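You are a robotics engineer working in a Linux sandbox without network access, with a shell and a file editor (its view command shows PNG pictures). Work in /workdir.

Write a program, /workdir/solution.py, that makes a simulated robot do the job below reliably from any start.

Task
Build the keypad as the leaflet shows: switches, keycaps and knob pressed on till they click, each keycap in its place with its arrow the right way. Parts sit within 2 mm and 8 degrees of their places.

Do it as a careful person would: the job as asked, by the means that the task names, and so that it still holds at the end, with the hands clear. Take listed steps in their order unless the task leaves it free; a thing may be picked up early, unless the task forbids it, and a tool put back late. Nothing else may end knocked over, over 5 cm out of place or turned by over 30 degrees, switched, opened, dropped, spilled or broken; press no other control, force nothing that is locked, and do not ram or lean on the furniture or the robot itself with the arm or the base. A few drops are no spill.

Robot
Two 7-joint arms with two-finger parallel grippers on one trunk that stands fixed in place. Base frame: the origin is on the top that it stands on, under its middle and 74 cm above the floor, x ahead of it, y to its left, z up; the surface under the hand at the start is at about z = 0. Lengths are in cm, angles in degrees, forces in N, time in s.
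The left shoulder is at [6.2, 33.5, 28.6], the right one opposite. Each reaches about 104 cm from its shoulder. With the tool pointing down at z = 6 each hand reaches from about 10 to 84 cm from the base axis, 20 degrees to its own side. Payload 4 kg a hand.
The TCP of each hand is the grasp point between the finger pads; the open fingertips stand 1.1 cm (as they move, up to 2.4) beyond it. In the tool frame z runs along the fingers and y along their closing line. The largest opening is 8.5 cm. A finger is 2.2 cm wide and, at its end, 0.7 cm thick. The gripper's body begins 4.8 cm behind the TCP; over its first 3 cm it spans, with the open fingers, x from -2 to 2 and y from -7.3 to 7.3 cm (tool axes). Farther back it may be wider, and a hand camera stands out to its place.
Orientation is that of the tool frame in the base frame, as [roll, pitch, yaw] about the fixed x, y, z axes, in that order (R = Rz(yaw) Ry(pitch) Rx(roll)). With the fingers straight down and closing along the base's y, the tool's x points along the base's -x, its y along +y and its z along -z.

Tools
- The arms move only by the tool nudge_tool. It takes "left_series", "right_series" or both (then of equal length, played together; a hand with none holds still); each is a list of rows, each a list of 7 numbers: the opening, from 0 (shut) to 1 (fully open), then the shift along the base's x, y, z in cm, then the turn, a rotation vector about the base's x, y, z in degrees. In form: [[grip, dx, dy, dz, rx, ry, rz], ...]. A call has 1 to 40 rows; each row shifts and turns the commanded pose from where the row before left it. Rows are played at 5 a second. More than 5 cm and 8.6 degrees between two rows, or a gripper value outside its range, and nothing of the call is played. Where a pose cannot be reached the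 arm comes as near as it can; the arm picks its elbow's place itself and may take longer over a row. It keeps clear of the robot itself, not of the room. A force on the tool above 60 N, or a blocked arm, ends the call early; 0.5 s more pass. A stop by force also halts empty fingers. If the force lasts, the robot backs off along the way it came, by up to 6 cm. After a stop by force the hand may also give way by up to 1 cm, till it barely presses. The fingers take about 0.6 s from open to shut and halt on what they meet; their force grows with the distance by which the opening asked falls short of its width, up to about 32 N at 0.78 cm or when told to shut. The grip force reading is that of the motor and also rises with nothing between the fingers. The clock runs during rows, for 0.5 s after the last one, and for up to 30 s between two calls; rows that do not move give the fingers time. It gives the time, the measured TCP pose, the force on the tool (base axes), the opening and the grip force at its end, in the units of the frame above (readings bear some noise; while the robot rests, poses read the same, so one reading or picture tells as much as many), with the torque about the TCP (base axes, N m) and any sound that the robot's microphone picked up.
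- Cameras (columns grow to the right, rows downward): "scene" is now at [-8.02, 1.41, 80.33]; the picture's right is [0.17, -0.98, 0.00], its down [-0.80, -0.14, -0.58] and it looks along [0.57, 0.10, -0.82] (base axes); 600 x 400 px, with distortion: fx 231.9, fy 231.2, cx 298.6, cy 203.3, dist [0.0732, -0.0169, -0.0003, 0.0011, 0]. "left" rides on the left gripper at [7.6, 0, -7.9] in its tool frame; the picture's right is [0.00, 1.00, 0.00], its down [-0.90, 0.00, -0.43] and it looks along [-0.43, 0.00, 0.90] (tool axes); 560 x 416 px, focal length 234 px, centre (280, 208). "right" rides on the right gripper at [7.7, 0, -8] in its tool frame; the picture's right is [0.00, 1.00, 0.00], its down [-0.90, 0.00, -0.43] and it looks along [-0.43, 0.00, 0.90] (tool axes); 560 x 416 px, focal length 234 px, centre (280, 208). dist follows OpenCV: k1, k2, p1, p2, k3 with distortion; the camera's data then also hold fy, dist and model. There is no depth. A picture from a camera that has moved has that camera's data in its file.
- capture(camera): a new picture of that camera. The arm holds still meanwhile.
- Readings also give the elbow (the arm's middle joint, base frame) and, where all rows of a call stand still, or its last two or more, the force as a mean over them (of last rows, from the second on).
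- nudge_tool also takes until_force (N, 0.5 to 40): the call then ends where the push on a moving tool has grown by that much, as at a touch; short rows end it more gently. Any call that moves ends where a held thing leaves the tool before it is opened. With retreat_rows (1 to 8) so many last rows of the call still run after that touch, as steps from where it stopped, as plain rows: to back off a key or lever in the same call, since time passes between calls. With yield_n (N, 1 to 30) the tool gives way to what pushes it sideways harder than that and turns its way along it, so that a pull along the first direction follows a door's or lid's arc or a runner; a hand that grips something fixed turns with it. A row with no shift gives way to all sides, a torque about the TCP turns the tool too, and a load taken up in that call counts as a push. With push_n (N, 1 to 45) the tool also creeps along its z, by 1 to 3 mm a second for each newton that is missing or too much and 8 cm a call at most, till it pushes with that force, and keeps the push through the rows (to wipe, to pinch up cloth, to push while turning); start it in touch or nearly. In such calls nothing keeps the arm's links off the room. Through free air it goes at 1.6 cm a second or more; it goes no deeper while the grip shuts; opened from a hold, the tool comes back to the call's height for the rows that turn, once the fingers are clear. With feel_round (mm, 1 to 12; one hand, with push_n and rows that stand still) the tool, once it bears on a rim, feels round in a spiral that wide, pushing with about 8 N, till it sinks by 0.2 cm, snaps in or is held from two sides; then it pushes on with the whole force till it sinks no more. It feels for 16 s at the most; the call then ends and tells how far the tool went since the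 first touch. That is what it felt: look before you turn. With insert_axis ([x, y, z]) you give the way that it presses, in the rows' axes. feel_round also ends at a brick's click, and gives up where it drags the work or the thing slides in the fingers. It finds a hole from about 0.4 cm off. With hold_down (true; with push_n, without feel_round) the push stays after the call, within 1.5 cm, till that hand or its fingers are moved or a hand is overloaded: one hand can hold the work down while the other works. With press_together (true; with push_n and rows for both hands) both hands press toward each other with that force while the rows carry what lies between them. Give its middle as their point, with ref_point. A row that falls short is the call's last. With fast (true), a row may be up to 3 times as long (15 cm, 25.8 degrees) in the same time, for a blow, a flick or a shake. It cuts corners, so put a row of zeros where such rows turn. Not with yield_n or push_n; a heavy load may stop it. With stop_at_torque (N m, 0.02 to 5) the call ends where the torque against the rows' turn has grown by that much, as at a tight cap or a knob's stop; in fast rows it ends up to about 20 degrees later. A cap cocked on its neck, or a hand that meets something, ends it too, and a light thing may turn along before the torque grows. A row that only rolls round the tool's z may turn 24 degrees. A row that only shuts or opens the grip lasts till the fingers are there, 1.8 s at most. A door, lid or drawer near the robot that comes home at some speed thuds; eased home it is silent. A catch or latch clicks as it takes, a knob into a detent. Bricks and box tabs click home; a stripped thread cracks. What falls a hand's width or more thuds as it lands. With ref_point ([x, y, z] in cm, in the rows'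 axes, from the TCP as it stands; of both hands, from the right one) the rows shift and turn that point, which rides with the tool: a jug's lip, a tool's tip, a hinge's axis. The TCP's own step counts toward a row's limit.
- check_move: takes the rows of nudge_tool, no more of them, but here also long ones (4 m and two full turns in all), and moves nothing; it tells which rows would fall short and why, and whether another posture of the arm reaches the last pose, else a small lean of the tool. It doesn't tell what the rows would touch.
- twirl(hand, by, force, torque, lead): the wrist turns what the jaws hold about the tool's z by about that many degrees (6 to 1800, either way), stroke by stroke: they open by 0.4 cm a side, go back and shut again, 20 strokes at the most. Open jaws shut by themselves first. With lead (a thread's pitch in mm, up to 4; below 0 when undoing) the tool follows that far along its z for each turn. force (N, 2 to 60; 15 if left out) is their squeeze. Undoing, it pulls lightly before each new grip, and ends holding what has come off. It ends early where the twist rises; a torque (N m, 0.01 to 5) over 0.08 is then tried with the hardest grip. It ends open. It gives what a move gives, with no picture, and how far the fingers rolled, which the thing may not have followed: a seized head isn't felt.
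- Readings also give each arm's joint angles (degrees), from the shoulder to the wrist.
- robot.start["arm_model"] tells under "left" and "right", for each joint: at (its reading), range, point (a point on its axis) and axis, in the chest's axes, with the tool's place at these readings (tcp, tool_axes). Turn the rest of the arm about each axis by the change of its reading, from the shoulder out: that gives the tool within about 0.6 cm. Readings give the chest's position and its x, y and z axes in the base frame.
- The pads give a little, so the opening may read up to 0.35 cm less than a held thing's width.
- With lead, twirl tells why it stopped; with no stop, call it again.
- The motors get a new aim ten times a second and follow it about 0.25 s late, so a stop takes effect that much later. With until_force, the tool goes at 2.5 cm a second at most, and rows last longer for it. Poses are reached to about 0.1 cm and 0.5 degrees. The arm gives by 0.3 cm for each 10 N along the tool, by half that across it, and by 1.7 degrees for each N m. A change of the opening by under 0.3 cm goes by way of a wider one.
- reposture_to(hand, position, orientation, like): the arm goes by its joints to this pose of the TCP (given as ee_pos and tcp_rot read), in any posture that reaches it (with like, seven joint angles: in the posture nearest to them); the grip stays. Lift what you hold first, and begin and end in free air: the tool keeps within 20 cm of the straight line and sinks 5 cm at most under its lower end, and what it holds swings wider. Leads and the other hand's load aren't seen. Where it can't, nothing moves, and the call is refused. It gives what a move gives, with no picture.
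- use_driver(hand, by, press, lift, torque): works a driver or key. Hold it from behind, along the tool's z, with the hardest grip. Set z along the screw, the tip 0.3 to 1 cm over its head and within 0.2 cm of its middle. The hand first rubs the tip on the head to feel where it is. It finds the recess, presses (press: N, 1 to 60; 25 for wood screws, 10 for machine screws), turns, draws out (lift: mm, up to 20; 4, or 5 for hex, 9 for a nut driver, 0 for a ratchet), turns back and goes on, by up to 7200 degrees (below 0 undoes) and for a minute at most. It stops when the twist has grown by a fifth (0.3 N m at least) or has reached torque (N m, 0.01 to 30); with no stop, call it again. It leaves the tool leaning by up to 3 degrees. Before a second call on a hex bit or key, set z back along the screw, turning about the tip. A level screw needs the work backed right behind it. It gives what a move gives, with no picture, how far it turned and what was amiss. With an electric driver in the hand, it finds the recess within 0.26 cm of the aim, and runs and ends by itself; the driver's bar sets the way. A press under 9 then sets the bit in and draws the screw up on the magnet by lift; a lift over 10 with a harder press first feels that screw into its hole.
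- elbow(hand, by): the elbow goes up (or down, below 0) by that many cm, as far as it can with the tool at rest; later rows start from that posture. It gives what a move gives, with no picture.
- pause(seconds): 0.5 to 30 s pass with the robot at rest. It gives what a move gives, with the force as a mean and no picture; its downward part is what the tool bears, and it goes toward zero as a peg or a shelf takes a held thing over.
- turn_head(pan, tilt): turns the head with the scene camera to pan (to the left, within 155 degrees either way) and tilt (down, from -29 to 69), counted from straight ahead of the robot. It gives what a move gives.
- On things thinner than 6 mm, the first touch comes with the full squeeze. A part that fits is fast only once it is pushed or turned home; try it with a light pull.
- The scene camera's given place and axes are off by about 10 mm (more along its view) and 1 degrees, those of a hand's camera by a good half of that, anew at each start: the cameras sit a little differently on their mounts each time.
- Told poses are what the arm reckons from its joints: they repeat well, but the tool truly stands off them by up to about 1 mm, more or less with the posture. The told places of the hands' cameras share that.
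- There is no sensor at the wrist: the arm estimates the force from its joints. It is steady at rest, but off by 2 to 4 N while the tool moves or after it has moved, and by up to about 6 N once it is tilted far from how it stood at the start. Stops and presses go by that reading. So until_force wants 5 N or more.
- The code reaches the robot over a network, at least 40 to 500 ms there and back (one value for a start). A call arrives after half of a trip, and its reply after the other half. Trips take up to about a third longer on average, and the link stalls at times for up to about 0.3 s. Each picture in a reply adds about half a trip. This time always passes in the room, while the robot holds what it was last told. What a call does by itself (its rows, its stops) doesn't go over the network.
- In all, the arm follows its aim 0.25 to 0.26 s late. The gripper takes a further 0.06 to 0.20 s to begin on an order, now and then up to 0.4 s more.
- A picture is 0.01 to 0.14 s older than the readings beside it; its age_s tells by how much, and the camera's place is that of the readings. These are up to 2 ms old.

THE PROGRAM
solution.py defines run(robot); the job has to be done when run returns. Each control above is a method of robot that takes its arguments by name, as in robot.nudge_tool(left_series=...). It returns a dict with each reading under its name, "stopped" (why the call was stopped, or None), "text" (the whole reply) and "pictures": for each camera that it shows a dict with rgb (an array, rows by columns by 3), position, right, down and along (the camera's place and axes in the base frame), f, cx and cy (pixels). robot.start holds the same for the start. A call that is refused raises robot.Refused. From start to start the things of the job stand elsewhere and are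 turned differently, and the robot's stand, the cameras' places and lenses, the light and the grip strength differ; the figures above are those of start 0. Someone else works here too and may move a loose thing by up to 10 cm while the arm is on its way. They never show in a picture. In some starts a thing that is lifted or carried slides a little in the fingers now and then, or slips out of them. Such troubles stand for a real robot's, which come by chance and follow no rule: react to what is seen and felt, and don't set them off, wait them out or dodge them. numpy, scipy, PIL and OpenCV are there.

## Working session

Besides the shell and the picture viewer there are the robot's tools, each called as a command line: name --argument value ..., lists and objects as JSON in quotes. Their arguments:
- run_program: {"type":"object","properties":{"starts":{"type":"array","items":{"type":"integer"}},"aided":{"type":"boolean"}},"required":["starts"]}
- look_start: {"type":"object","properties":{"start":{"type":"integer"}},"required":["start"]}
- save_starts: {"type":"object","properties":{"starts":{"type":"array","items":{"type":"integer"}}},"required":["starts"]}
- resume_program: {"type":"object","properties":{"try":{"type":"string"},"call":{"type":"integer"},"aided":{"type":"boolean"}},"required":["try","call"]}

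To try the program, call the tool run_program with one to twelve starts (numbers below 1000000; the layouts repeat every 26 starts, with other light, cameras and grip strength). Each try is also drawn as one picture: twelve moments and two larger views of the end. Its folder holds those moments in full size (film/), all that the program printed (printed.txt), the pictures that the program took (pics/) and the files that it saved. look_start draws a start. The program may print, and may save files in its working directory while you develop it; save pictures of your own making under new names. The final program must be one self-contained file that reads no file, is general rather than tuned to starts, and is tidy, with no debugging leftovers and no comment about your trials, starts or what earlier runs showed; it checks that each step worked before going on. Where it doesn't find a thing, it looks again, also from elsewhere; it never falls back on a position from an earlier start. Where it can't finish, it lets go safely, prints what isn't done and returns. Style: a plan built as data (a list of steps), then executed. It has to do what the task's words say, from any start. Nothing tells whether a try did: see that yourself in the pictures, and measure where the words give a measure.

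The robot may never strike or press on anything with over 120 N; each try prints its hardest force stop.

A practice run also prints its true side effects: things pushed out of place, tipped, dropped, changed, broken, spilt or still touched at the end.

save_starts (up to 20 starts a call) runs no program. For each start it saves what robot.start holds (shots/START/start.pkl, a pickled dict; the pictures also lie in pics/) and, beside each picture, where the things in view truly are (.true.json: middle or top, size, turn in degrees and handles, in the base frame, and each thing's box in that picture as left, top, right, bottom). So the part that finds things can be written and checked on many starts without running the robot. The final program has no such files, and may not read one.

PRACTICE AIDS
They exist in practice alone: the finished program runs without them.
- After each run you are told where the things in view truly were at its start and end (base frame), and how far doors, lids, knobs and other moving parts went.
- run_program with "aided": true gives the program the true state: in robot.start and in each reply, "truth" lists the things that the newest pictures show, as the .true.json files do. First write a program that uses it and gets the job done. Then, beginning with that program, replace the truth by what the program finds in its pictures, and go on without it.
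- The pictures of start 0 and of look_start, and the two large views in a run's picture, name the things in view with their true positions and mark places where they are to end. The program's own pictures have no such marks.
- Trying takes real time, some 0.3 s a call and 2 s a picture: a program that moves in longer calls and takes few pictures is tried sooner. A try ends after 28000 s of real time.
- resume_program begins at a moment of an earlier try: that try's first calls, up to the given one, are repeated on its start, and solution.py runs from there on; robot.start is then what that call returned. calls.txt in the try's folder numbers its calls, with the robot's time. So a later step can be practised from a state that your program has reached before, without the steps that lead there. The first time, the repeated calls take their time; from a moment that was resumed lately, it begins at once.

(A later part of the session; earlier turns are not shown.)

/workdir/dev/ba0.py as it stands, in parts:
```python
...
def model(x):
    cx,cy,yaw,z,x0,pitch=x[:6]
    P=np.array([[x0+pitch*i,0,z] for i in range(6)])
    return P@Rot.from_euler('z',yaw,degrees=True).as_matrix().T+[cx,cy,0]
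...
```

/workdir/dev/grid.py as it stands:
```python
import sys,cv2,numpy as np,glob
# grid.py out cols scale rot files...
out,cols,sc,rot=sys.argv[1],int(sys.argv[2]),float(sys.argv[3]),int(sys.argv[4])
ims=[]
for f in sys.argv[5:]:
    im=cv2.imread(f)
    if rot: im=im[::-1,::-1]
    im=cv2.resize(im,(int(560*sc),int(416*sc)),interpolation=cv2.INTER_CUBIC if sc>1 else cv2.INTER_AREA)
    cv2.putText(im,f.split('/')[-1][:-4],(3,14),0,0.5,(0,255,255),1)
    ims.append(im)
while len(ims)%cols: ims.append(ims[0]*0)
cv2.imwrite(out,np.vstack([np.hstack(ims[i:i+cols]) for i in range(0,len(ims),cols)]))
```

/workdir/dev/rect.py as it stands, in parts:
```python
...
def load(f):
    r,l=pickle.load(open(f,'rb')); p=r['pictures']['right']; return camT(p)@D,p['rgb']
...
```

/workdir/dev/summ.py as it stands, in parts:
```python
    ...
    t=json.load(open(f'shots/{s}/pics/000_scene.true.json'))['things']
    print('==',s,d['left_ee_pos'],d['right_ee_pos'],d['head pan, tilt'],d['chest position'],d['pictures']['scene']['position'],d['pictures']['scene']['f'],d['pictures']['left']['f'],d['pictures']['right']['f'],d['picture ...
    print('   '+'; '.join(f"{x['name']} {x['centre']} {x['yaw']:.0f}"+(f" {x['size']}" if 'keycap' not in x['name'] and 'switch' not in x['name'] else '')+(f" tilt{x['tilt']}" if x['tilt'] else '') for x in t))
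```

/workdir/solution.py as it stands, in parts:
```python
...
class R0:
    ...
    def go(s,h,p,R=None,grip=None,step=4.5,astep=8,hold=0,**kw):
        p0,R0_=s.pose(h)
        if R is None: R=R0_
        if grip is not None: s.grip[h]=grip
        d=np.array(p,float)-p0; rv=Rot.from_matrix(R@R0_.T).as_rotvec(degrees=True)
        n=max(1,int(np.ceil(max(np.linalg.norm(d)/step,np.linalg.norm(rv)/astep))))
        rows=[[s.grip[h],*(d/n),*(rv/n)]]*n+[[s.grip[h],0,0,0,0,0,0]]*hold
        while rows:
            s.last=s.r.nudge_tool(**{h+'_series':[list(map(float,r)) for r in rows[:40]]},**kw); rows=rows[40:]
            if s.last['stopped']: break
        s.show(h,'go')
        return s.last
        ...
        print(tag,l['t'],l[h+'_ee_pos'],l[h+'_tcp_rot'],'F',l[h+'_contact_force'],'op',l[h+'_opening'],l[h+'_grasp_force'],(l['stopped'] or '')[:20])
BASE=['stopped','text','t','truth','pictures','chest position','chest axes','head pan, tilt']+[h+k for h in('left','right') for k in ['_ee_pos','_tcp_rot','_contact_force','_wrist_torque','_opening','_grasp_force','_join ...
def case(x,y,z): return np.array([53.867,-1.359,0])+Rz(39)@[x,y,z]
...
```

```bash
cd /workdir
mkdir -p src; cat > src/10_base.py <<'E'
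"""Builds the keypad: six switches, six keycaps and the knob, in the leaflet's order.

Lengths are in cm and angles in degrees; poses are 4x4 matrices in the base frame.
"""
import itertools
from dataclasses import dataclass, field

import cv2
import numpy as np
from scipy import ndimage
from scipy.optimize import least_squares
from scipy.spatial.transform import Rotation

HANDS = ("left", "right")
UP = np.array([0.0, 0.0, 1.0])


class Setback(Exception):
    """An action did not work out; the step may be tried again."""


# ---------------------------------------------------------------- geometry

def shift(x=0.0, y=0.0, z=0.0):
    pose = np.eye(4)
    pose[:3, 3] = x, y, z
    return pose


def turn(axis, angle):
    i, j = {"x": (1, 2), "y": (2, 0), "z": (0, 1)}[axis]
    pose = np.eye(4)
    pose[i, i] = pose[j, j] = np.cos(np.radians(angle))
    pose[j, i] = np.sin(np.radians(angle))
    pose[i, j] = -pose[j, i]
    return pose


def twist(values):
    """The pose given by a shift and a rotation vector."""
    pose = shift(*values[:3])
    pose[:3, :3] = cv2.Rodrigues(np.radians(np.asarray(values[3:6], float)))[0]
    return pose


def flat(x, y, yaw, z=0.0):
    return shift(x, y, z) @ turn("z", yaw)


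def inverse(pose):
    return np.linalg.inv(pose)


def apply(pose, points):
    return np.asarray(points, float) @ pose[:3, :3].T + pose[:3, 3]


def length(vectors):
    return np.linalg.norm(vectors, axis=-1)


def unit(vectors):
    return vectors / (length(vectors)[..., None] + 1e-12)


def yaw_of(pose):
    return np.degrees(np.arctan2(pose[1, 0], pose[0, 0]))


def tilt_of(pose):
    return np.degrees(np.arccos(np.clip(pose[2, 2], -1, 1)))


def difference(start, goal):
    """Shift and rotation vector, in base axes, that lead from one pose to another."""
    spin = Rotation.from_matrix(goal[:3, :3] @ start[:3, :3].T).as_rotvec(degrees=True)
    return goal[:3, 3] - start[:3, 3], spin


def lattice(*axes):
    return np.array(list(itertools.product(*axes)), float)


@dataclass
class Box:
    pose: np.ndarray
    half: tuple
    margin: float = 0.0

    def distance(self, points):
        excess = np.abs(apply(inverse(self.pose), points)) - self.half
        return length(np.maximum(excess, 0)) + np.minimum(excess.max(-1), 0) - self.margin

    def corners(self):
        return apply(self.pose, lattice((-1, 1), (-1, 1), (-1, 1)) * self.half)


def block(pose, size, margin=0.0):
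    """A box that stands on the origin of pose."""
    return Box(pose @ shift(z=size[2] / 2), np.array(size) / 2, margin)


E
cat > src/20_arm.py <<'E'
# ---------------------------------------------------------------- the arms

FINGERS_DOWN = turn("y", 180)
CAMERA_MOUNT = shift(7.69, 0, -8.04) @ turn("y", -25.47) @ turn("z", 90)
FULL_OPENING = 8.5
PARKED = np.array([-25.0, -12.0, 0.0, 62.0, 0.0, 105.0, 0.0])
MAST = [Box(shift(-3, 0, 10), (8, 4.5, 10)), Box(shift(-9, 0, 50), (7, 6, 42))]
JOINT_WEIGHTS = np.array([1.0, 1.0, 0.8, 0.8, 0.6, 0.6, 0.4])


def tip_reach(opening):
    """How far the fingertips stand beyond the TCP."""
    return float(np.interp(opening, [0, 2, 3, 4.3, 5.1, 7, 8.5], [2.38, 2.38, 2.35, 2.22, 2.08, 1.62, 1.1]))


def finger_balls(opening):
    """Balls (x, y, z, radius) in the tool frame that fill the fingers."""
    tip, gap = tip_reach(opening), opening / 2
    balls = [(x, gap + y, tip - z, 0.15) for x in (-0.95, -0.32, 0.32, 0.95) for y in (0.15, 0.55)
             for z in (0.15, 0.8, 1.5, 2.3, 3.2)]
    balls += [(0, gap + 0.75, tip - 2.2, 0.75), (0, gap + 0.9, tip - 3.4, 0.9), (0, gap + 1.6, tip - 5.0, 1.6)]
    balls = np.array(balls)
    return np.vstack([balls, balls * (1, -1, 1, 1)])


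def hand_balls(opening):
    """Balls in the tool frame that fill the gripper's body, the cameras and the wrist."""
    span = 4.3 + 0.12 * opening
    return np.array([
        (0, span, -6.5, 2.2), (0, -span, -6.5, 2.2), (0, 1.8, -6.0, 2.3), (0, -1.8, -6.0, 2.3),
        (0, 3.8, -9.0, 2.5), (0, -3.8, -9.0, 2.5), (0, 0, -10.0, 4.0), (0, 0, -13.5, 4.3),
        (0, 0, -18, 4.5), (0, 0, -22.5, 4.6), (0, 0, -27, 5.0),
        (8.1, 0, -9.0, 3.0), (4.8, 0, -11, 2.5), (5.5, 2.5, -16, 3.0), (5.5, -2.5, -16, 3.0)])


def spin_matrices(axes, angles):
    return Rotation.from_rotvec(axes * angles[:, None], degrees=True).as_matrix()


def zyz_angles(matrices, branch):
    """Angles of Rz Ry Rz; branch is the sign of the middle one."""
    first = np.arctan2(branch * matrices[:, 1, 2], branch * matrices[:, 0, 2])
    middle = branch * np.arccos(np.clip(matrices[:, 2, 2], -1, 1))
    last = np.arctan2(branch * matrices[:, 2, 1], -branch * matrices[:, 2, 0])
    return np.degrees(np.stack([first, middle, last], 1))


class Chain:
    """Kinematics of one arm, for many postures at a time."""

    def __init__(self, model, chest):
        self.at = np.array(model["at"], float)
        self.points = apply(chest, model["point"])
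        self.axes = unit(np.array(model["axis"]) @ chest[:3, :3].T)
        tool = shift(*model["tcp"])
        tool[:3, :3] = Rotation.from_matrix(np.array(model["tool_axes"]).T).as_matrix()
        self.tool = chest @ tool
        self.low, self.high = np.array(model["range"], float).T
        tools, points, axes = self.forward(np.zeros((1, 7)))
        self.signs = np.sign(axes[0].sum(1))
        self.stretched = tools[0, :3, :3]
        self.shoulder = np.r_[points[0, 0, :2], points[0, 1, 2]]
        self.upper, self.fore, self.hand = np.diff(np.r_[points[0, [1, 3, 5], 2], tools[0, 2, 3]])

    def forward(self, postures):
        """Tool poses, and the points and axes of the joints."""
        count = len(postures)
        spin, offset = np.tile(np.eye(3), (count, 1, 1)), np.zeros((count, 3))
        points, axes = np.empty((2, count, 7, 3))
        for i in range(7):
            points[:, i] = spin @ self.points[i] + offset
            axes[:, i] = spin @ self.axes[i]
            spin = spin @ spin_matrices(self.axes[i], postures[:, i] - self.at[i])
            offset = points[:, i] - spin @ self.points[i]
        moved = np.tile(np.eye(4), (count, 1, 1))
        moved[:, :3, :3], moved[:, :3, 3] = spin, offset
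        return moved @ self.tool, points, axes

    def solve(self, goals, seeds, rounds=8):
        """Postures near the seeds for the goals, and which of them get there."""
        postures = np.array(seeds, float)
        for _ in range(rounds):
            tools, points, axes = self.forward(postures)
            spin = Rotation.from_matrix(goals[:, :3, :3] @ tools[:, :3, :3].transpose(0, 2, 1)).as_rotvec()
            error = np.hstack([goals[:, :3, 3] - tools[:, :3, 3], 25 * spin])
            jacobian = np.concatenate([np.cross(axes, tools[:, None, :3, 3] - points), 25 * axes], 2)
            pull = np.linalg.solve(jacobian.transpose(0, 2, 1) @ jacobian + 0.5 * np.eye(6), error[..., None])
            step = np.degrees(jacobian @ pull)[..., 0]
            step /= np.maximum(1, np.abs(step).max(1, keepdims=True) / 20)
            postures = np.clip(postures + step, self.low + 3, self.high - 3)
        return postures, length(error) < 0.1

    def postures(self, goals, swivels=(0, -25, 25, -50, 50)):
        """All sorts of postures that reach the goals, and the goal that each belongs to."""
        index, swivel, branch = lattice(range(len(goals)), np.radians(swivels), (1, -1)).T
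        index = index.astype(int)
        line = goals[index, :3, 3] - self.hand * goals[index, :3, 2] - self.shoulder
        span, line = length(line), unit(line)
        side = unit(np.cross(UP, line))
        out = np.cross(line, side) * np.cos(swivel)[:, None] + side * np.sin(swivel)[:, None]
        rise = np.arccos(np.clip((self.upper ** 2 + span ** 2 - self.fore ** 2) / (2 * self.upper * span), -1, 1))
        bend = np.degrees(np.arccos(np.clip(
            (span ** 2 - self.upper ** 2 - self.fore ** 2) / (2 * self.upper * self.fore), -1, 1)))
        along = line * np.cos(rise)[:, None] + out * np.sin(rise)[:, None]
        hinge = np.cross(out, line)
        upper = np.stack([np.cross(hinge, along), hinge, along], 2)
        fore = spin_matrices(hinge, bend) @ upper
        wrist = fore.transpose(0, 2, 1) @ goals[index, :3, :3] @ self.stretched.T
        lean = np.where(upper[:, 2, 0] <= 0, 1, -1)
        seeds = np.column_stack([zyz_angles(upper, lean), bend, zyz_angles(wrist, branch)]) * self.signs
        keep = (span < self.upper + self.fore) & np.all((seeds > self.low - 6) & (seeds < self.high + 6), 1)
        if not keep.any():
            return seeds[keep], index[keep]
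        postures, reached = self.solve(goals[index[keep]], seeds[keep])
        return postures[reached], index[keep][reached]

    def strain(self, postures):
        """How awkward postures are: near the joints' ends, twisted or stretched out."""
        room = np.minimum(postures - self.low, self.high - postures)
        twisted = (postures[:, 2] / 70) ** 2 + (postures[:, 4] / 130) ** 2 + (postures[:, 0] / 130) ** 4
        straight = np.maximum(0, 1 - postures[:, 3] / 35) * 3 + np.maximum(0, 1 - np.abs(postures[:, 5]) / 15)
        return 3 * (np.maximum(0, 1 - room / 14) ** 2).sum(1) + twisted + straight

    def balls(self, postures, opening):
        """Centres and radii of balls that fill the arm: ten on the links, the rest on the hand."""
        tools, points, _ = self.forward(postures)
        share = np.linspace(0.2, 1, 5)[:, None]
        links = [points[:, None, a] * (1 - share) + points[:, None, b] * share for a, b in ((1, 3), (3, 5))]
        gap, tip = opening / 2, tip_reach(opening)
        fingers = [(0, side * (gap + y), tip - z, r) for side in (-1, 1)
                   for y, z, r in ((0.35, 0.9, 1.3), (0.7, 2.8, 1.3), (1.6, 5, 1.8))]
        hand = np.vstack([hand_balls(opening), fingers, (0, 0, tip, 1.3)])
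        centres = hand[:, :3] @ tools[:, :3, :3].transpose(0, 2, 1) + tools[:, None, :3, 3]
        return np.concatenate(links + [centres], 1), np.r_[[5.5] * 5, [5.0] * 5, hand[:, 3]]


E
cat > dev/t_ik.py <<'E'
exec(open('src/10_base.py').read()+open('src/20_arm.py').read())
import pickle,glob,time
np.set_printoptions(precision=2,suppress=True,linewidth=160)
d=pickle.load(open('shots/22/start.pkl','rb'))
chest=shift(*d['chest position'])
for h in HANDS:
    c=Chain(d['arm_model'][h],chest); print(c.signs,c.shoulder,c.upper,c.fore,c.hand,c.stretched.round(2).tolist())
    t,p,a=c.forward(PARKED[None]); print(t[0],p[0,[3,5]])
for f in sorted(glob.glob('runs/00[56]_start22/cap*.pkl'))[5::3]:
    r,l=pickle.load(open(f,'rb')); q=np.array([l['right_joint angles']]); t=c.forward(q)[0]
    t0=time.time(); Q,i=c.postures(t)
    print(t[0,:3,3]-l['right_ee_pos'],Rotation.from_matrix(t[0,:3,:3]).as_euler('xyz',degrees=True),l['right_tcp_rot'],len(Q),Q[c.strain(Q).argmin()],round(time.time()-t0,3))
print(CAMERA_MOUNT)
G=np.array([flat(x,y,a,3)@FINGERS_DOWN for x,y,a in lattice(range(10,90,10),range(-40,40,10),range(0,360,45))]); t0=time.time();Q,i=c.postures(G);print(len(G),len(set(i)),len(Q),time.time()-t0)
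E
python3 dev/t_ik.py
```

```text
[-1.  1.  1.  1.  1.  1.  1.] [ 6.01 33.01 28.59] 42.07653771387896 31.43625110288852 30.950027726258554 [[-1.0, -0.0, 0.0], [0.0, -1.0, -0.0], [0.0, -0.0, 1.0]]
[[ 0.82  0.42  0.38 31.81]
 [ 0.38 -0.91  0.18 44.89]
 [ 0.42  0.   -0.91 61.9 ]
 [ 0.    0.    0.    1.  ]] [[-2.15 29.8  69.75]
 [19.96 39.39 89.95]]
[ 1.  1. -1.  1. -1.  1. -1.] [  6.01 -32.99  28.59] 42.07680099141345 31.43176874018239 30.95003310258828 [[-1.0, 0.0, 0.0], [-0.0, -1.0, 0.0], [0.0, 0.0, 1.0]]
[[  0.82  -0.42   0.38  31.82]
 [ -0.38  -0.91  -0.18 -44.88]
 [  0.42   0.    -0.91  61.9 ]
 [  0.     0.     0.     1.  ]] [[ -2.14 -29.78  69.75]
 [ 19.96 -39.36  89.95]]
[ 0.1  -0.07  0.  ] [-179.64    0.27  -49.79] [-179.7, 0.3, -49.8] 9 [ 38.88  44.09   0.    79.62  -0.33  55.94 -88.5 ] 0.003
[-0.03  0.02 -0.02] [ 179.85    0.01 -139.84] [179.9, 0.0, -139.9] 8 [ 22.4   51.19 -32.38  77.33  28.75  59.64 160.59] 0.002
[ 0.04 -0.05  0.03] [-179.88    0.04   -5.35] [-179.9, 0.1, -5.3] 9 [ 38.93  44.15   0.    79.21  -0.13  56.59 -44.2 ] 0.002
[ 0.09 -0.06  0.03] [-179.96    0.21   85.04] [-179.9, 0.2, 85.1] 9 [39.21 44.28  0.   78.85  0.14 57.04 45.74] 0.002
[0.05 0.08 0.01] [179.87   0.12   0.02] [179.9, 0.1, 0.0] 9 [ 12.62  29.47  -0.01 120.66   0.21  30.01 -12.79] 0.002
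[-0.03 -0.   -0.03] [-179.95   35.15   20.25] [-180.0, 35.1, 20.3] 9 [19.87 53.55  0.04 85.42  0.17 76.18  0.31] 0.002
[ 0.02  0.02 -0.01] [179.98  35.12 -18.19] [-180.0, 35.1, -18.2] 9 [-15.71  52.63   0.05  93.89  -1.52  68.58  -1.44] 0.002
[0.   0.03 0.01] [179.86  35.24 117.09] [179.8, 35.2, 117.0] 10 [ -24.96   50.2   -33.56  127.59  -75.19  -56.11 -157.65] 0.002
[[ 0.   -0.9  -0.43  7.69]
 [ 1.    0.    0.    0.  ]
 [ 0.   -0.43  0.9  -8.04]
 [ 0.    0.    0.    1.  ]]
512 336 2864 0.09084248542785645
```

```bash
cd /workdir; cat > src/30_body.py <<'E'
class Body:
    """The robot's controls, with its latest readings and the sounds that it heard."""

    def __init__(self, robot):
        self.robot, self.reading = robot, robot.start
        chest = shift(*robot.start["chest position"])
        chest[:3, :3] = np.array(robot.start["chest axes"]).T
        self.chains = {hand: Chain(robot.start["arm_model"][hand], chest) for hand in HANDS}
        self.grip = {hand: FULL_OPENING for hand in HANDS}
        self.sounds = []

    def call(self, control, **arguments):
        try:
            reply = getattr(self.robot, control)(**arguments)
        except self.robot.Refused as refusal:
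            raise Setback(f"{control} was refused: {refusal}") from refusal
        if "left_ee_pos" in reply:
            self.reading = reply
        self.sounds += str(reply.get("heard", "")).replace(",", " ").split()
        return reply

    def pose(self, hand):
        pose = shift(*self.reading[f"{hand}_ee_pos"])
        pose[:3, :3] = Rotation.from_euler("xyz", self.reading[f"{hand}_tcp_rot"], degrees=True).as_matrix()
        return pose

    def posture(self, hand):
        return np.array(self.reading[f"{hand}_joint angles"], float)

    def opening(self, hand):
        return self.reading[f"{hand}_opening"]

    def rows(self, hand, step, spin, pace):
        count = int(np.clip(np.ceil(max(length(step) / pace, length(spin) / 6)), 1, 36))
        return [[min(1.0, self.grip[hand] / FULL_OPENING), *(np.r_[step, spin] / count).tolist()]] * count

    def nudge(self, hand, step=(0, 0, 0), spin=(0, 0, 0), pace=2.5, rest=0, **options):
        rows = self.rows(hand, step, spin, pace) + self.rows(hand, (0, 0, 0), (0, 0, 0), 1) * rest
        reply = self.call("nudge_tool", **{f"{hand}_series": rows}, **options)
        if reply["stopped"] and not options:
            raise Setback(reply["stopped"])
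        return reply

    def move(self, hand, goal, **options):
        """Goes straight to a pose."""
        return self.nudge(hand, *difference(self.pose(hand), goal), **options)

    def reaches(self, hand, goal):
        rows = self.rows(hand, *difference(self.pose(hand), goal), 2.5)
        return "fall short" not in self.call("check_move", **{f"{hand}_series": rows})["text"]

    def set_grip(self, hand, opening):
        if opening != self.grip[hand]:
            self.grip[hand] = opening
            self.nudge(hand, rest=1)

    def room(self, hand, postures, boxes, others=None):
        """The least gap, for each posture, between the arm and the boxes, the table and the robot."""
        other = HANDS[hand == "left"]
        centres, radii = self.chains[hand].balls(postures, self.opening(hand))
        gaps = centres[..., 2] - radii
        for box in boxes + MAST:
            gaps = np.minimum(gaps, box.distance(centres) - radii)
        for chain in self.chains.values():
            nearest = np.minimum(centres * UP, chain.shoulder * UP) + chain.shoulder * (1 - UP)
            first = 5 if chain is self.chains[hand] else 0
            gaps[:, first:] = np.minimum(gaps, length(centres - nearest) - radii - 6.5)[:, first:]
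        parked, sizes = self.chains[other].balls(np.atleast_2d(self.posture(other) if others is None else others), 8)
        crossing = length(centres[:, ::2, None] - parked[0, ::2]) - radii[::2, None] - sizes[::2] - 5
        folding = length(centres[:, 10:, None] - centres[:, None, :5]) - radii[10:, None] - 7
        return np.min([gaps.min(1), crossing.min((1, 2)), folding.min((1, 2))], 0)

    def routes(self, hand, goal):
        """Ways to a posture as lists of postures, the low and straight ones first."""
        chain, start = self.chains[hand], self.posture(hand)
        ends = chain.forward(np.array([start, goal]))[0]
        share = np.linspace(0, 1, int(length(ends[1, :3, 3] - ends[0, :3, 3]) / 22) + 2)[:, None]
        blend = start * (1 - share) + goal * share
        for height in (0, 11, 18, 27, 35, 45):
            poses = chain.forward(blend)[0]
            poses[:, :3, 3] = ends[0, :3, 3] * (1 - share) + ends[1, :3, 3] * share
            poses[:, 2, 3] = np.maximum(poses[:, 2, 3], height)
            yield [start, *chain.solve(poses, blend, 12)[0], goal]
        chance = np.random.default_rng(int(self.reading["t"] * 10))
        for _ in range(150):
            raised = ends.copy()
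            raised[:, :3, 3] += chance.uniform((-8, -8, 2), (8, 8, 30), (2, 3))
            first, last = chain.solve(raised, [start, goal], 12)[0]
            middle = (first + last) / 2
            yield [start, first, middle + (PARKED - middle) * chance.uniform(0, 1, 7), last, goal]

    def travel(self, hand, goal, boxes, pose=None):
        """Goes to a posture on a way that keeps clear of the boxes; pose is the exact place of the tool there."""
        chain, start = self.chains[hand], self.posture(hand)
        at_ends = self.room(hand, np.array([start, goal]), boxes) - 0.3
        for route in self.routes(hand, goal):
            path = np.vstack([np.linspace(a, b, int(np.abs(b - a).max() / 2) + 2) for a, b in zip(route, route[1:])])
            way = np.r_[0, np.cumsum(length(np.diff(path, axis=0) * JOINT_WEIGHTS))]
            wanted = np.minimum(1.5, np.minimum(at_ends[0] + 0.03 * way, at_ends[1] + 0.03 * (way[-1] - way)))
            if np.all(self.room(hand, path, boxes) > wanted):
                break
        else:
            raise Setback("no clear way for the arm")
        stops = [stop for stop in route[1:-1] if min(np.abs(stop - start).max(), np.abs(stop - goal).max()) > 1]
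        for stop in stops + [goal]:
            tool = pose if stop is goal and pose is not None else chain.forward(stop[None])[0][0]
            reply = self.call("reposture_to", hand=hand, position=tool[:3, 3].tolist(), like=stop.tolist(),
                              orientation=Rotation.from_matrix(tool[:3, :3]).as_euler("xyz", degrees=True).tolist())
            if reply["stopped"]:
                raise Setback(reply["stopped"])

    def options(self, hand, goals, boxes, gap=0.5):
        """For each goal pose: the cost of its best clear posture (infinite without one), and that posture."""
        chain = self.chains[hand]
        costs, best = np.full(len(goals), np.inf), np.zeros((len(goals), 7))
        postures, index = chain.postures(np.array(goals))
        if len(postures):
            room = self.room(hand, postures, boxes, PARKED)
            cost = (chain.strain(postures) + np.maximum(0, 3 - room) / 2
                    + length((postures - self.posture(hand)) * JOINT_WEIGHTS) / 200)
            for i in np.argsort(-cost):
                if room[i] > gap:
                    costs[index[i]], best[index[i]] = cost[i], postures[i]
        return costs, best


E
cat > dev/aid.py <<'E'
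import pickle, time
def leaflet_boxes(pose):
    return [Box(pose @ shift(0, -9.65, 0) @ turn("x", 62.5) @ shift(0, 15, -0.2), (21, 15, 0.3), 1.0),
            block(pose @ shift(0, 2.5, 0), (30, 14.5, 8), 1.0), block(pose @ shift(0, 2, 0), (26, 5, 18), 1.0)]
def thing(reply,name): return [x for x in reply['truth'] if name in x['name']]
def pose_of(x): return flat(x['centre'][0],x['centre'][1],x['yaw'])
N=[0]
def shot(body,cam,tag):
    r=body.call('capture',camera=cam)
    pickle.dump((r,body.reading),open(f'cap{N[0]:03d}_{tag}.pkl','wb')); N[0]+=1
    return r
E
cat src/10_base.py src/20_arm.py src/30_body.py dev/aid.py > solution.py; cat >> solution.py <<'E'
def run(robot):
    b=Body(robot); t0=time.time()
    boxes=leaflet_boxes(pose_of(thing(robot.start,'leaflet')[0]))
    for h in HANDS: b.nudge(h,(0,0,42-b.pose(h)[2,3]),pace=4.5)
    for h in HANDS: b.travel(h,PARKED,boxes); print(b.reading['t'],b.posture(h))
    b.call('turn_head',pan=0,tilt=60); shot(b,'scene','scene')
    h='left'
    for z in (3,12,25):
      for yaw in (0,90,180,270):
        for p,q in [((25,0),(-5,0)),((0,15),(0,-5)),((20,16),(-2,0)),((25,-20),(6,-33)),((30,20),(6,33))]:
            if p[0]==0: continue
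            g=flat(*p,yaw,max(z,12))@FINGERS_DOWN
            c,Q=b.options(h,[g],boxes)
            if not np.isfinite(c[0]): print(z,yaw,p,'none'); continue
            if z==3 or p==(25,0):
              try:
                b.travel(h,Q[0],boxes,g)
                d=np.subtract(q,p)/38
                r=b.call('check_move',left_series=[[1,0,0,z-max(z,12),0,0,0]]+[[1,*d.tolist(),0,0,0,0]]*38)['text']
                import re
                n=int(re.search(r'\d+',r).group()) if 'short' in r else 39
                print(z,yaw,p,np.abs(b.posture(h)-Q[0]).max().round(1),(p+d*(n-1.5)).round(1),r[r.find('('):][:90])
              except Setback as e: print(z,yaw,p,e)
    for g in [flat(30,10,200,15)@FINGERS_DOWN@turn('y',40),flat(25,-15,140,15)@FINGERS_DOWN@turn('y',30)]:
        c,Q=b.options(h,[g],boxes)
        if np.isfinite(c[0]): b.travel(h,Q[0],boxes,g); shot(b,h,'mast')
    print(time.time()-t0)
E
```

```text
(no output)
```

run_program --starts '[1]' --aided true

```text
start 1: the program ran to its end; ended at 168 s after 73 calls; force stops 0; side effects: none; picture: runs/010_start1/film.png
truly, at the start (base frame, cm): keypad case middle [21.9, 9.2, 1.9], turned -19.0 degrees; key switch middle [20.7, 44.2, 1.8], turned -90.0 degrees; blue keycap middle [29.3, -19.4, 0.6], turned -63.0 degrees; key switch middle [20.7, 40.0, 1.8], turned -90.0 degrees; green keycap middle [22.3, -2.2, 0.6], turned -121.0 degrees; key switch middle [34.5, 22.3, 1.0], turned -148.0 degrees; orange keycap middle [29.3, -30.4, 0.6], turned -2.0 degrees; key switch middle [29.7, 45.1, 0.8], turned -165.0 degrees; purple keycap middle [16.4, -23.6, 0.6], turned -175.0 degrees; key switch middle [25.8, 30.4, 1.0], turned 139.0 degrees; teal keycap middle [16.0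, -15.4, 0.6], turned -72.0 degrees; key switch middle [21.1, 27.0, 1.0], turned -43.0 degrees; red keycap middle [29.4, -14.5, 0.6], turned -44.0 degrees; copper knob middle [30.5, -0.8, 0.9], turned 5.0 degrees; leaflet middle [51.8, 10.3, 13.3], turned -101.0 degrees
truly, at the end (base frame, cm): keypad case middle [21.9, 9.2, 1.9], turned -19.0 degrees; blue keycap middle [29.3, -19.4, 0.6], turned -63.0 degrees; key switch middle [20.7, 40.0, 1.8], turned -90.0 degrees; green keycap middle [22.3, -2.2, 0.6], turned -121.0 degrees; key switch middle [34.5, 22.3, 1.0], turned -148.0 degrees; orange keycap middle [29.3, -30.4, 0.6], turned -2.0 degrees; key switch middle [29.7, 45.1, 0.8], turned -165.0 degrees; purple keycap middle [16.4, -23.6, 0.6], turned -175.0 degrees; key switch middle [25.8, 30.4, 1.0], turned 139.0 degrees; teal keycap middle [16.0, -15.4, 0.6], turned -72.0 degrees; key switch middle [21.1, 27.0, 1.0], turned -43.0 degrees; red keycap middle [29.4, -14.5, 0.6], turned -44.0 degrees; copper knob middle [30.5, -0.8, 0.9], turned 5.0 degrees; leaflet middle [51.8, 10.3, 13.3], turned -101.0 degrees
 (1 is at the shoulder); short by 0.7 cm and 0.0 degrees; no cle
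3 90 (25, 0) 0.5 [10.4  0. ] (row 20: the arm would meet the robot's body; short by 1.1 cm and 0.0 degrees; no clear po
3 90 (20, 16) 0.5 [20.3 16.2] (row 1: joint 4 at its end (1 is at the shoulder); short by 2.0 cm and 0.0 degrees; no cle
3 90 (25, -20) 1.3 [ 16.2 -26. ] (row 19: the arm would meet the robot's body; short by 0.5 cm and 0.0 degrees; no clear po
3 90 (30, 20) 3.2 [26.5 21.9] (row 7: joint 4 at its end (1 is at the shoulder); short by 0.7 cm and 0.0 degrees; no cle
3 180 (25, 0) 1.1 [6.4 0. ] (row 25: the arm would meet the robot's body; short by 0.9 cm and 0.0 degrees; no clear po
3 180 (20, 16) 1.4 [20.3 16.2] (row 1: joint 4 at its end (1 is at the shoulder); short by 2.0 cm and 0.0 degrees; no cle
3 180 (25, -20) 0.3 [ 14.8 -27. ] (row 22: the arm would meet the other arm; short by 0.8 cm and 0.0 degrees; no clear postu
3 180 (30, 20) 1.3 [26.5 21.9] (row 7: joint 4 at its end (1 is at the shoulder); short by 0.7 cm and 0.0 degrees; no cle
3 270 (25, 0) 1.4 [10.4  0. ] (row 20: the arm would meet the robot's body; short by 1.1 cm and 0.0 degrees; no clear po
3 270 (20, 16) 2.8 [20.3 16.2] (row 1: joint 4, 7 at its end (1 is at the shoulder); short by 3.4 cm and 0.0 degrees; no 
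3 270 (25, -20) 1.8 [ 14.8 -27. ] (row 22: the arm would meet the other arm; short by 0.8 cm and 0.0 degrees; no clear postu
3 270 (30, 20) 2.7 [26.5 21.9] (row 7: joint 4 at its end (1 is at the shoulder); short by 0.7 cm and 0.0 degrees; no cle
12 0 (25, 0) 1.6 [8. 0.] (row 23: the arm would meet the robot's body; short by 0.8 cm and 0.0 degrees; no clear po
12 90 (25, 0) 0.1 [7.2 0. ] (row 24: the arm would meet the robot's body; short by 0.8 cm and 0.0 degrees; no clear po
12 180 (25, 0) 0.8 [4.1 0. ] (row 28: the arm would meet the robot's body; short by 0.8 cm and 0.0 degrees; no clear po
12 270 (25, 0) 1.7 [7.2 0. ] (row 24: the arm would meet the robot's body; short by 0.8 cm and 0.0 degrees; no clear po
25 0 (25, 0) 0.5 [4.9 0. ] (row 27: the arm would meet the robot's body; short by 0.8 cm and 0.0 degrees; no clear po
25 90 (25, 0) 0.9 [4.1 0. ] (row 28: the arm would meet the robot's body; short by 0.8 cm and 0.0 degrees; no clear po
25 180 (25, 0) 0.3 [0.9 0. ] (row 32: the arm would meet the robot's body; short by 0.8 cm and 0.0 degrees; no clear po
25 270 (25, 0) 0.2 [4.1 0. ] (row 28: the arm would meet the robot's body; short by 0.8 cm and 0.0 degrees; no clear po
126.12732934951782
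```

```bash
cd /workdir; R=$(ls -d runs/* | tail -1); head -12 $R/printed.txt | cut -c1-220; python3 dev/grid.py dev/g.png 3 1.1 0 $(ls $R/pics/*.png | tail -3)
```

```text
11.8 [-22.8 -12.    1.1  62.1   0.7 104.9  -0.8]
21.2 [-23.4 -12.1   1.1  62.1   0.4 105.   -0.2]
3 0 (25, 0) 0.5 [10.4  0. ] (row 20: the arm would meet the robot's body; short by 0.8 cm and 0.0 degrees; no clear po
3 0 (20, 16) 2.6 [20.3 16.2] (row 1: joint 4 at its end (1 is at the shoulder); short by 2.0 cm and 0.0 degrees; no cle
3 0 (25, -20) 0.2 [ 17.2 -25.3] (row 17: the arm would meet the robot's body; short by 0.5 cm and 0.0 degrees; no clear po
3 0 (30, 20) 1.0 [26.5 21.9] (row 7: joint 4 at its end (1 is at the shoulder); short by 0.7 cm and 0.0 degrees; no cle
3 90 (25, 0) 0.5 [10.4  0. ] (row 20: the arm would meet the robot's body; short by 1.1 cm and 0.0 degrees; no clear po
3 90 (20, 16) 0.5 [20.3 16.2] (row 1: joint 4 at its end (1 is at the shoulder); short by 2.0 cm and 0.0 degrees; no cle
3 90 (25, -20) 1.3 [ 16.2 -26. ] (row 19: the arm would meet the robot's body; short by 0.5 cm and 0.0 degrees; no clear po
3 90 (30, 20) 3.2 [26.5 21.9] (row 7: joint 4 at its end (1 is at the shoulder); short by 0.7 cm and 0.0 degrees; no cle
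3 180 (25, 0) 1.1 [6.4 0. ] (row 25: the arm would meet the robot's body; short by 0.9 cm and 0.0 degrees; no clear po
3 180 (20, 16) 1.4 [20.3 16.2] (row 1: joint 4 at its end (1 is at the shoulder); short by 2.0 cm and 0.0 degrees; no cle
```

View /workdir/dev/g.png

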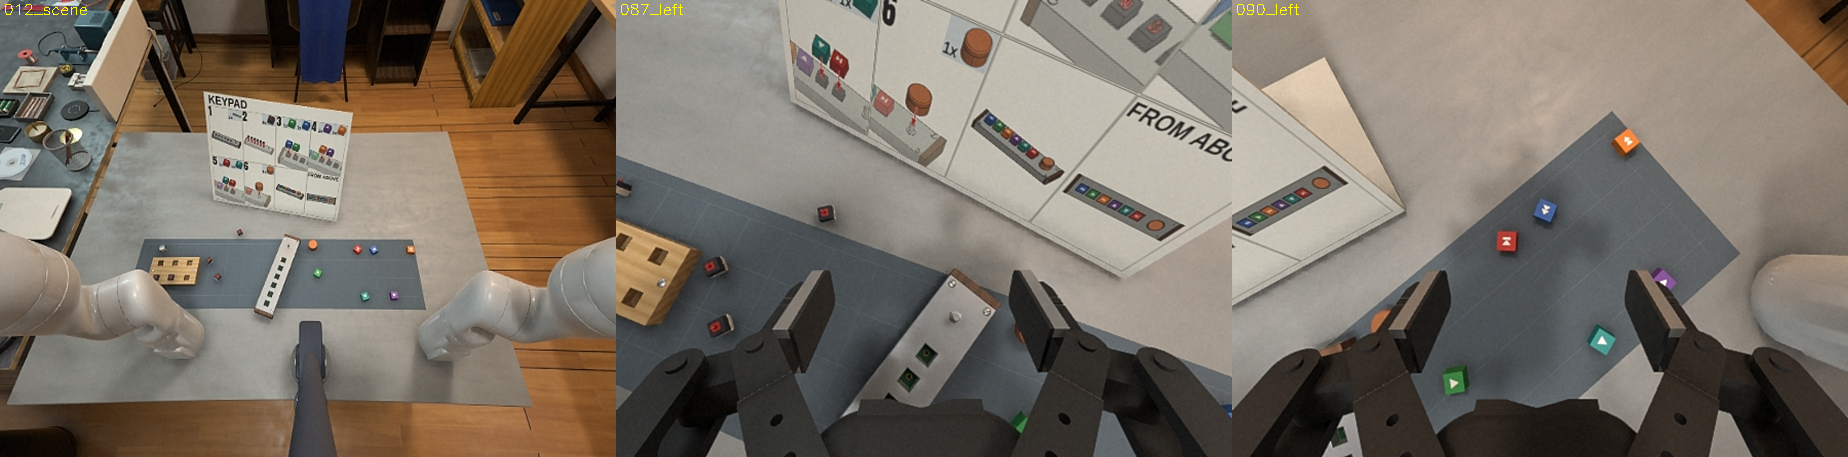

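```bash
cd /workdir; python3 - <<'E'
import re
s=open('src/20_arm.py').read()
s=re.sub(r'MAST = .*\n','MAST = [block(shift(1.8) @ turn("y", -15) @ shift(z=-2), (8.5, 8.5, 80)), Box(shift(-10, 0, 82), (9, 9, 9))]\n',s)
open('src/20_arm.py','w').write(s)
E
cat src/10_base.py src/20_arm.py src/30_body.py dev/aid.py > solution.py; cat >> solution.py <<'E'
def viewposes(target,dist,yaws):
    out=[];c=[]
    for yaw in yaws:
        for pitch in (0,20,40,-20):
            R=turn('z',yaw)@FINGERS_DOWN@turn('y',pitch)
            p=target-apply(R,CAMERA_MOUNT[:3,3]+dist*turn('y',-15)[:3,2])
            out.append(shift(*p)@R); c.append(abs(pitch)/20+(pitch<0))
    return out,np.array(c)
def run(robot):
    b=Body(robot); t0=time.time()
    boxes=leaflet_boxes(pose_of(thing(robot.start,'leaflet')[0]))
    for h in HANDS: b.nudge(h,(0,0,42-b.pose(h)[2,3]),pace=4.5); shot(b,h,'raised')
    for h in HANDS: b.travel(h,PARKED,boxes); shot(b,h,'parked')
    b.call('turn_head',pan=0,tilt=60); r=shot(b,'scene','scene')
    def look(target,dist,tag,yaws=range(0,360,30),hands=HANDS):
        G,c=viewposes(np.array(target,float),dist,yaws)
        best=None
        for h in hands:
            k,Q=b.options(h,G,boxes,1.5); k=k+c+(0 if np.abs(b.posture(h)-PARKED).max()>10 else 1.5); i=k.argmin()
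            if best is None or k[i]<best[0]: best=(k[i],h,Q[i],G[i])
        k,h,q,g=best
        if not np.isfinite(k): print('no view',tag,target); return
        o=HANDS[h=='left']
        try:
            if np.abs(b.posture(o)-PARKED).max()>10: b.travel(o,PARKED,boxes)
            b.travel(h,q,boxes,g)
        except Setback as e: print(tag,target,e); return
        if np.abs(b.posture(h)-q).max()>8: print('posture',b.posture(h),q.round())
        return shot(b,h,tag),g
    for nm in ('switch','keycap'):
        look(np.mean([x['centre'] for x in thing(r,nm)],0),38,'over')
    sw=thing(r,'switch'); first='left' if np.mean([x['centre'][1] for x in sw])>0 else 'right'
    rest=thing(r,'keycap')+thing(r,'knob')
    for h,things in ((first,sw),(HANDS[first=='left'],rest)):
        y0=None
        for dy,dist in ((0,20),(-80,14),(0,13),(80,17)):
            c=apply(pose_of(thing(r,'case')[0]),(-2.4,0,2.2))
            o=look(c,dist,'cal',range(0,360,30) if y0 is None else [y0+dy+k for k in (-20,0,20)],[h])
            if o:
                r=o[0]
                if y0 is None: y0=yaw_of(o[1])+180
        for x in things:
            o=look(x['centre'],15,x['name'].replace(' ',''))
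            if o and x['tilt']>5: look(x['centre'],15,'second',[yaw_of(o[1])+180+k for k in (-90,90,120,-120)])
    print(b.reading['t'],time.time()-t0)
E
```

```text
(no output)
```

run_program --starts '[27,29,31,39]' --aided true

```text
start 27: the program ran to its end; ended at 184 s after 75 calls; force stops 0; side effects: none; picture: runs/011_start27/film.png
truly, at the start (base frame, cm): keypad case middle [21.9, 9.2, 1.9], turned -19.0 degrees; blue keycap middle [29.3, -19.4, 0.6], turned -63.0 degrees; key switch middle [20.7, 40.0, 1.8], turned -90.0 degrees; green keycap middle [22.3, -2.2, 0.6], turned -121.0 degrees; key switch middle [34.5, 22.3, 1.0], turned -148.0 degrees; orange keycap middle [29.3, -30.4, 0.6], turned -2.0 degrees; key switch middle [29.7, 45.1, 0.8], turned -165.0 degrees; purple keycap middle [16.4, -23.6, 0.6], turned -175.0 degrees; key switch middle [25.8, 30.4, 1.0], turned 139.0 degrees; teal keycap middle [16.0, -15.4, 0.6], turned -72.0 degrees; key switch middle [21.1, 27.0, 1.0], turned -43.0 degrees; red keycap middle [29.4, -14.5, 0.6], turned -44.0 degrees; copper knob middle [30.5, -0.8, 0.9], turned 5.0 degrees; leaflet middle [51.8, 10.3, 13.3], turned -101.0 degrees; red pencil middle [59.3, 79.8, 8.0], turned 179.0 degrees; yellow pencil middle [60.7, 79.8, 7.9], turned -179.0 degrees
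truly, at the end (base frame, cm): keypad case middle [21.9, 9.2, 1.9], turned -19.0 degrees; key switch middle [20.7, 44.2, 1.8], turned -90.0 degrees; blue keycap middle [29.3, -19.4, 0.6], turned -63.0 degrees; key switch middle [20.7, 40.0, 1.8], turned -90.0 degrees; green keycap middle [22.3, -2.2, 0.6], turned -121.0 degrees; key switch middle [34.5, 22.3, 1.0], turned -148.0 degrees; orange keycap middle [29.3, -30.4, 0.6], turned -2.0 degrees; key switch middle [29.7, 45.1, 0.8], turned -165.0 degrees; purple keycap middle [16.4, -23.6, 0.6], turned -175.0 degrees; key switch middle [25.8, 30.4, 1.0], turned 139.0 degrees; teal keycap middle [16.0, -15.4, 0.6], turned -72.0 degrees; key switch middle [21.1, 27.0, 1.0], turned -43.0 degrees; red keycap middle [29.4, -14.5, 0.6], turned -44.0 degrees; copper knob middle [30.5, -0.8, 0.9], turned 5.0 degrees; leaflet middle [51.8, 10.3, 13.3], turned -101.0 degrees
183.0 142.04208064079285

start 29: the program ran to its end; ended at 190 s after 88 calls; force stops 0; side effects: none; picture: runs/011_start29/film.png
truly, at the start (base frame, cm): keypad case middle [54.2, -20.6, 1.9], turned 125.0 degrees; key switch middle [19.1, -7.5, 1.0], turned 71.0 degrees; blue keycap middle [77.8, -4.6, 0.6], turned -123.0 degrees; key switch middle [25.0, -14.3, 1.8], turned 0.0 degrees; green keycap middle [69.6, -23.9, 0.6], turned -160.0 degrees; key switch middle [44.4, -3.1, 1.0], turned -87.0 degrees; orange keycap middle [89.2, -12.9, 0.6], turned 152.0 degrees; key switch middle [12.2, -3.7, 1.0], turned 71.0 degrees; purple keycap middle [89.4, -8.1, 0.6], turned 68.0 degrees; key switch middle [27.2, 11.0, 1.0], turned 33.0 degrees; teal keycap middle [75.8, -25.8, 0.6], turned -57.0 degrees; key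 switch middle [37.2, -9.4, 1.0], turned -145.0 degrees; red keycap middle [60.8, -5.9, 0.6], turned -133.0 degrees; copper knob middle [69.2, -17.0, 0.9], turned -122.0 degrees; leaflet middle [54.9, 14.2, 13.3], turned -4.0 degrees
truly, at the end (base frame, cm): keypad case middle [54.2, -20.6, 1.9], turned 125.0 degrees; key switch middle [19.1, -7.5, 1.0], turned 71.0 degrees; blue keycap middle [77.8, -4.6, 0.6], turned -123.0 degrees; key switch middle [25.0, -14.3, 1.8], turned 0.0 degrees; green keycap middle [69.6, -23.9, 0.6], turned -160.0 degrees; key switch middle [44.4, -3.1, 1.0], turned -87.0 degrees; orange keycap middle [89.2, -12.9, 0.6], turned 152.0 degrees; key switch middle [12.2, -3.7, 1.0], turned 71.0 degrees; purple keycap middle [89.4, -8.1, 0.6], turned 68.0 degrees; key switch middle [27.2, 11.0, 1.0], turned 33.0 degrees; teal keycap middle [75.8, -25.8, 0.6], turned -57.0 degrees; key switch middle [37.2, -9.4, 1.0], turned -145.0 degrees; red keycap middle [60.8, -5.9, 0.6], turned -133.0 degrees; copper knob middle [69.2, -17.0, 0.9], turned -122.0 degrees; leaflet middle [54.9, 14.2, 13.3], turned -4.0 degrees
189.2 148.62466430664062

start 31: the program ran to its end; ended at 140 s after 76 calls; force stops 0; side effects: none; picture: runs/011_start31/film.png
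truly, at the start (base frame, cm): keypad case middle [54.6, -5.0, 1.9], turned -31.0 degrees; key switch middle [44.3, -39.2, 1.8], turned 90.0 degrees; blue keycap middle [38.1, 26.1, 0.6], turned -28.0 degrees; key switch middle [44.0, -25.2, 0.8], turned -64.0 degrees; green keycap middle [53.1, 22.8, 0.6], turned 132.0 degrees; key switch middle [47.8, -17.4, 1.0], turned -111.0 degrees; orange keycap middle [32.1, 24.2, 0.6], turned -106.0 degrees; key switch middle [29.4, -28.3, 1.0], turned -118.0 degrees; purple keycap middle [41.7, 37.1, 0.6], turned 138.0 degrees; key switch middle [36.3, -33.5, 0.8], turned 165.0 degrees; teal keycap middle [43.3, 14.5, 0.6], turned -102.0 degrees; key switch middle [38.5, -25.6, 1.0], turned -65.0 degrees; red keycap middle [36.9, 10.2, 0.6], turned 39.0 degrees; copper knob middle [49.3, 6.7, 0.9], turned -25.0 degrees; leaflet middle [18.4, -1.7, 13.3], turned 95.0 degrees
truly, at the end (base frame, cm): keypad case middle [54.6, -5.0, 1.9], turned -31.0 degrees; key switch middle [44.3, -39.2, 1.8], turned 90.0 degrees; blue keycap middle [38.1, 26.1, 0.6], turned -28.0 degrees; key switch middle [44.0, -25.2, 0.8], turned -64.0 degrees; green keycap middle [53.1, 22.8, 0.6], turned 132.0 degrees; key switch middle [47.8, -17.4, 1.0], turned -111.0 degrees; orange keycap middle [32.1, 24.2, 0.6], turned -106.0 degrees; key switch middle [29.4, -28.3, 1.0], turned -118.0 degrees; purple keycap middle [41.7, 37.1, 0.6], turned 138.0 degrees; key switch middle [36.3, -33.5, 0.8], turned 165.0 degrees; teal keycap middle [43.3, 14.5, 0.6], turned -102.0 degrees; key switch middle [38.5, -25.6, 1.0], turned -65.0 degrees; red keycap middle [36.9, 10.2, 0.6], turned 39.0 degrees; copper knob middle [49.3, 6.7, 0.9], turned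 -25.0 degrees; leaflet middle [18.4, -1.7, 13.3], turned 95.0 degrees
139.9 112.85264587402344

start 39: the program ran to its end; ended at 120 s after 71 calls; force stops 0; side effects: none; picture: runs/011_start39/film.png
truly, at the start (base frame, cm): keypad case middle [51.5, -27.7, 1.9], turned -44.0 degrees; key switch middle [7.8, -23.6, 1.0], turned -45.0 degrees; blue keycap middle [76.8, 1.3, 0.6], turned -83.0 degrees; key switch middle [30.7, -10.5, 1.0], turned 142.0 degrees; green keycap middle [58.1, -2.5, 0.6], turned -37.0 degrees; key switch middle [21.3, -23.2, 1.0], turned 83.0 degrees; orange keycap middle [91.3, 1.6, 0.6], turned -77.0 degrees; key switch middle [10.8, -10.1, 1.8], turned 0.0 degrees; purple keycap middle [72.6, -13.5, 0.6], turned 178.0 degrees; key switch middle [15.0, -10.1, 1.8], turned 0.0 degrees; teal keycap middle [76.3, -6.3, 0.6], turned -12.0 degrees; key switch middle [21.1, -6.7, 0.8], turned -110.0 degrees; red keycap middle [64.5, -6.0, 0.6], turned 146.0 degrees; copper knob middle [58.5, -10.8, 0.9], turned -9.0 degrees; leaflet middle [44.6, 16.0, 13.3], turned -15.0 degrees
truly, at the end (base frame, cm): keypad case middle [51.5, -27.7, 1.9], turned -44.0 degrees; key switch middle [7.8, -23.6, 1.0], turned -45.0 degrees; blue keycap middle [76.8, 1.3, 0.6], turned -83.0 degrees; key switch middle [30.7, -10.5, 1.0], turned 142.0 degrees; green keycap middle [58.1, -2.5, 0.6], turned -37.0 degrees; key switch middle [21.3, -23.2, 1.0], turned 83.0 degrees; orange keycap middle [91.3, 1.6, 0.6], turned -77.0 degrees; key switch middle [10.8, -10.1, 1.8], turned 0.0 degrees; purple keycap middle [72.6, -13.5, 0.6], turned 178.0 degrees; key switch middle [15.0, -10.1, 1.8], turned 0.0 degrees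; teal keycap middle [76.3, -6.3, 0.6], turned -12.0 degrees; key switch middle [21.1, -6.7, 0.8], turned -110.0 degrees; red keycap middle [64.5, -6.0, 0.6], turned 146.0 degrees; copper knob middle [58.5, -10.8, 0.9], turned -9.0 degrees; leaflet middle [44.6, 16.0, 13.3], turned -15.0 degrees
no view keyswitch [7.8, -23.6, 1.0]
no view orangekeycap [91.3, 1.6, 0.6]
119.9 102.010977268219
```

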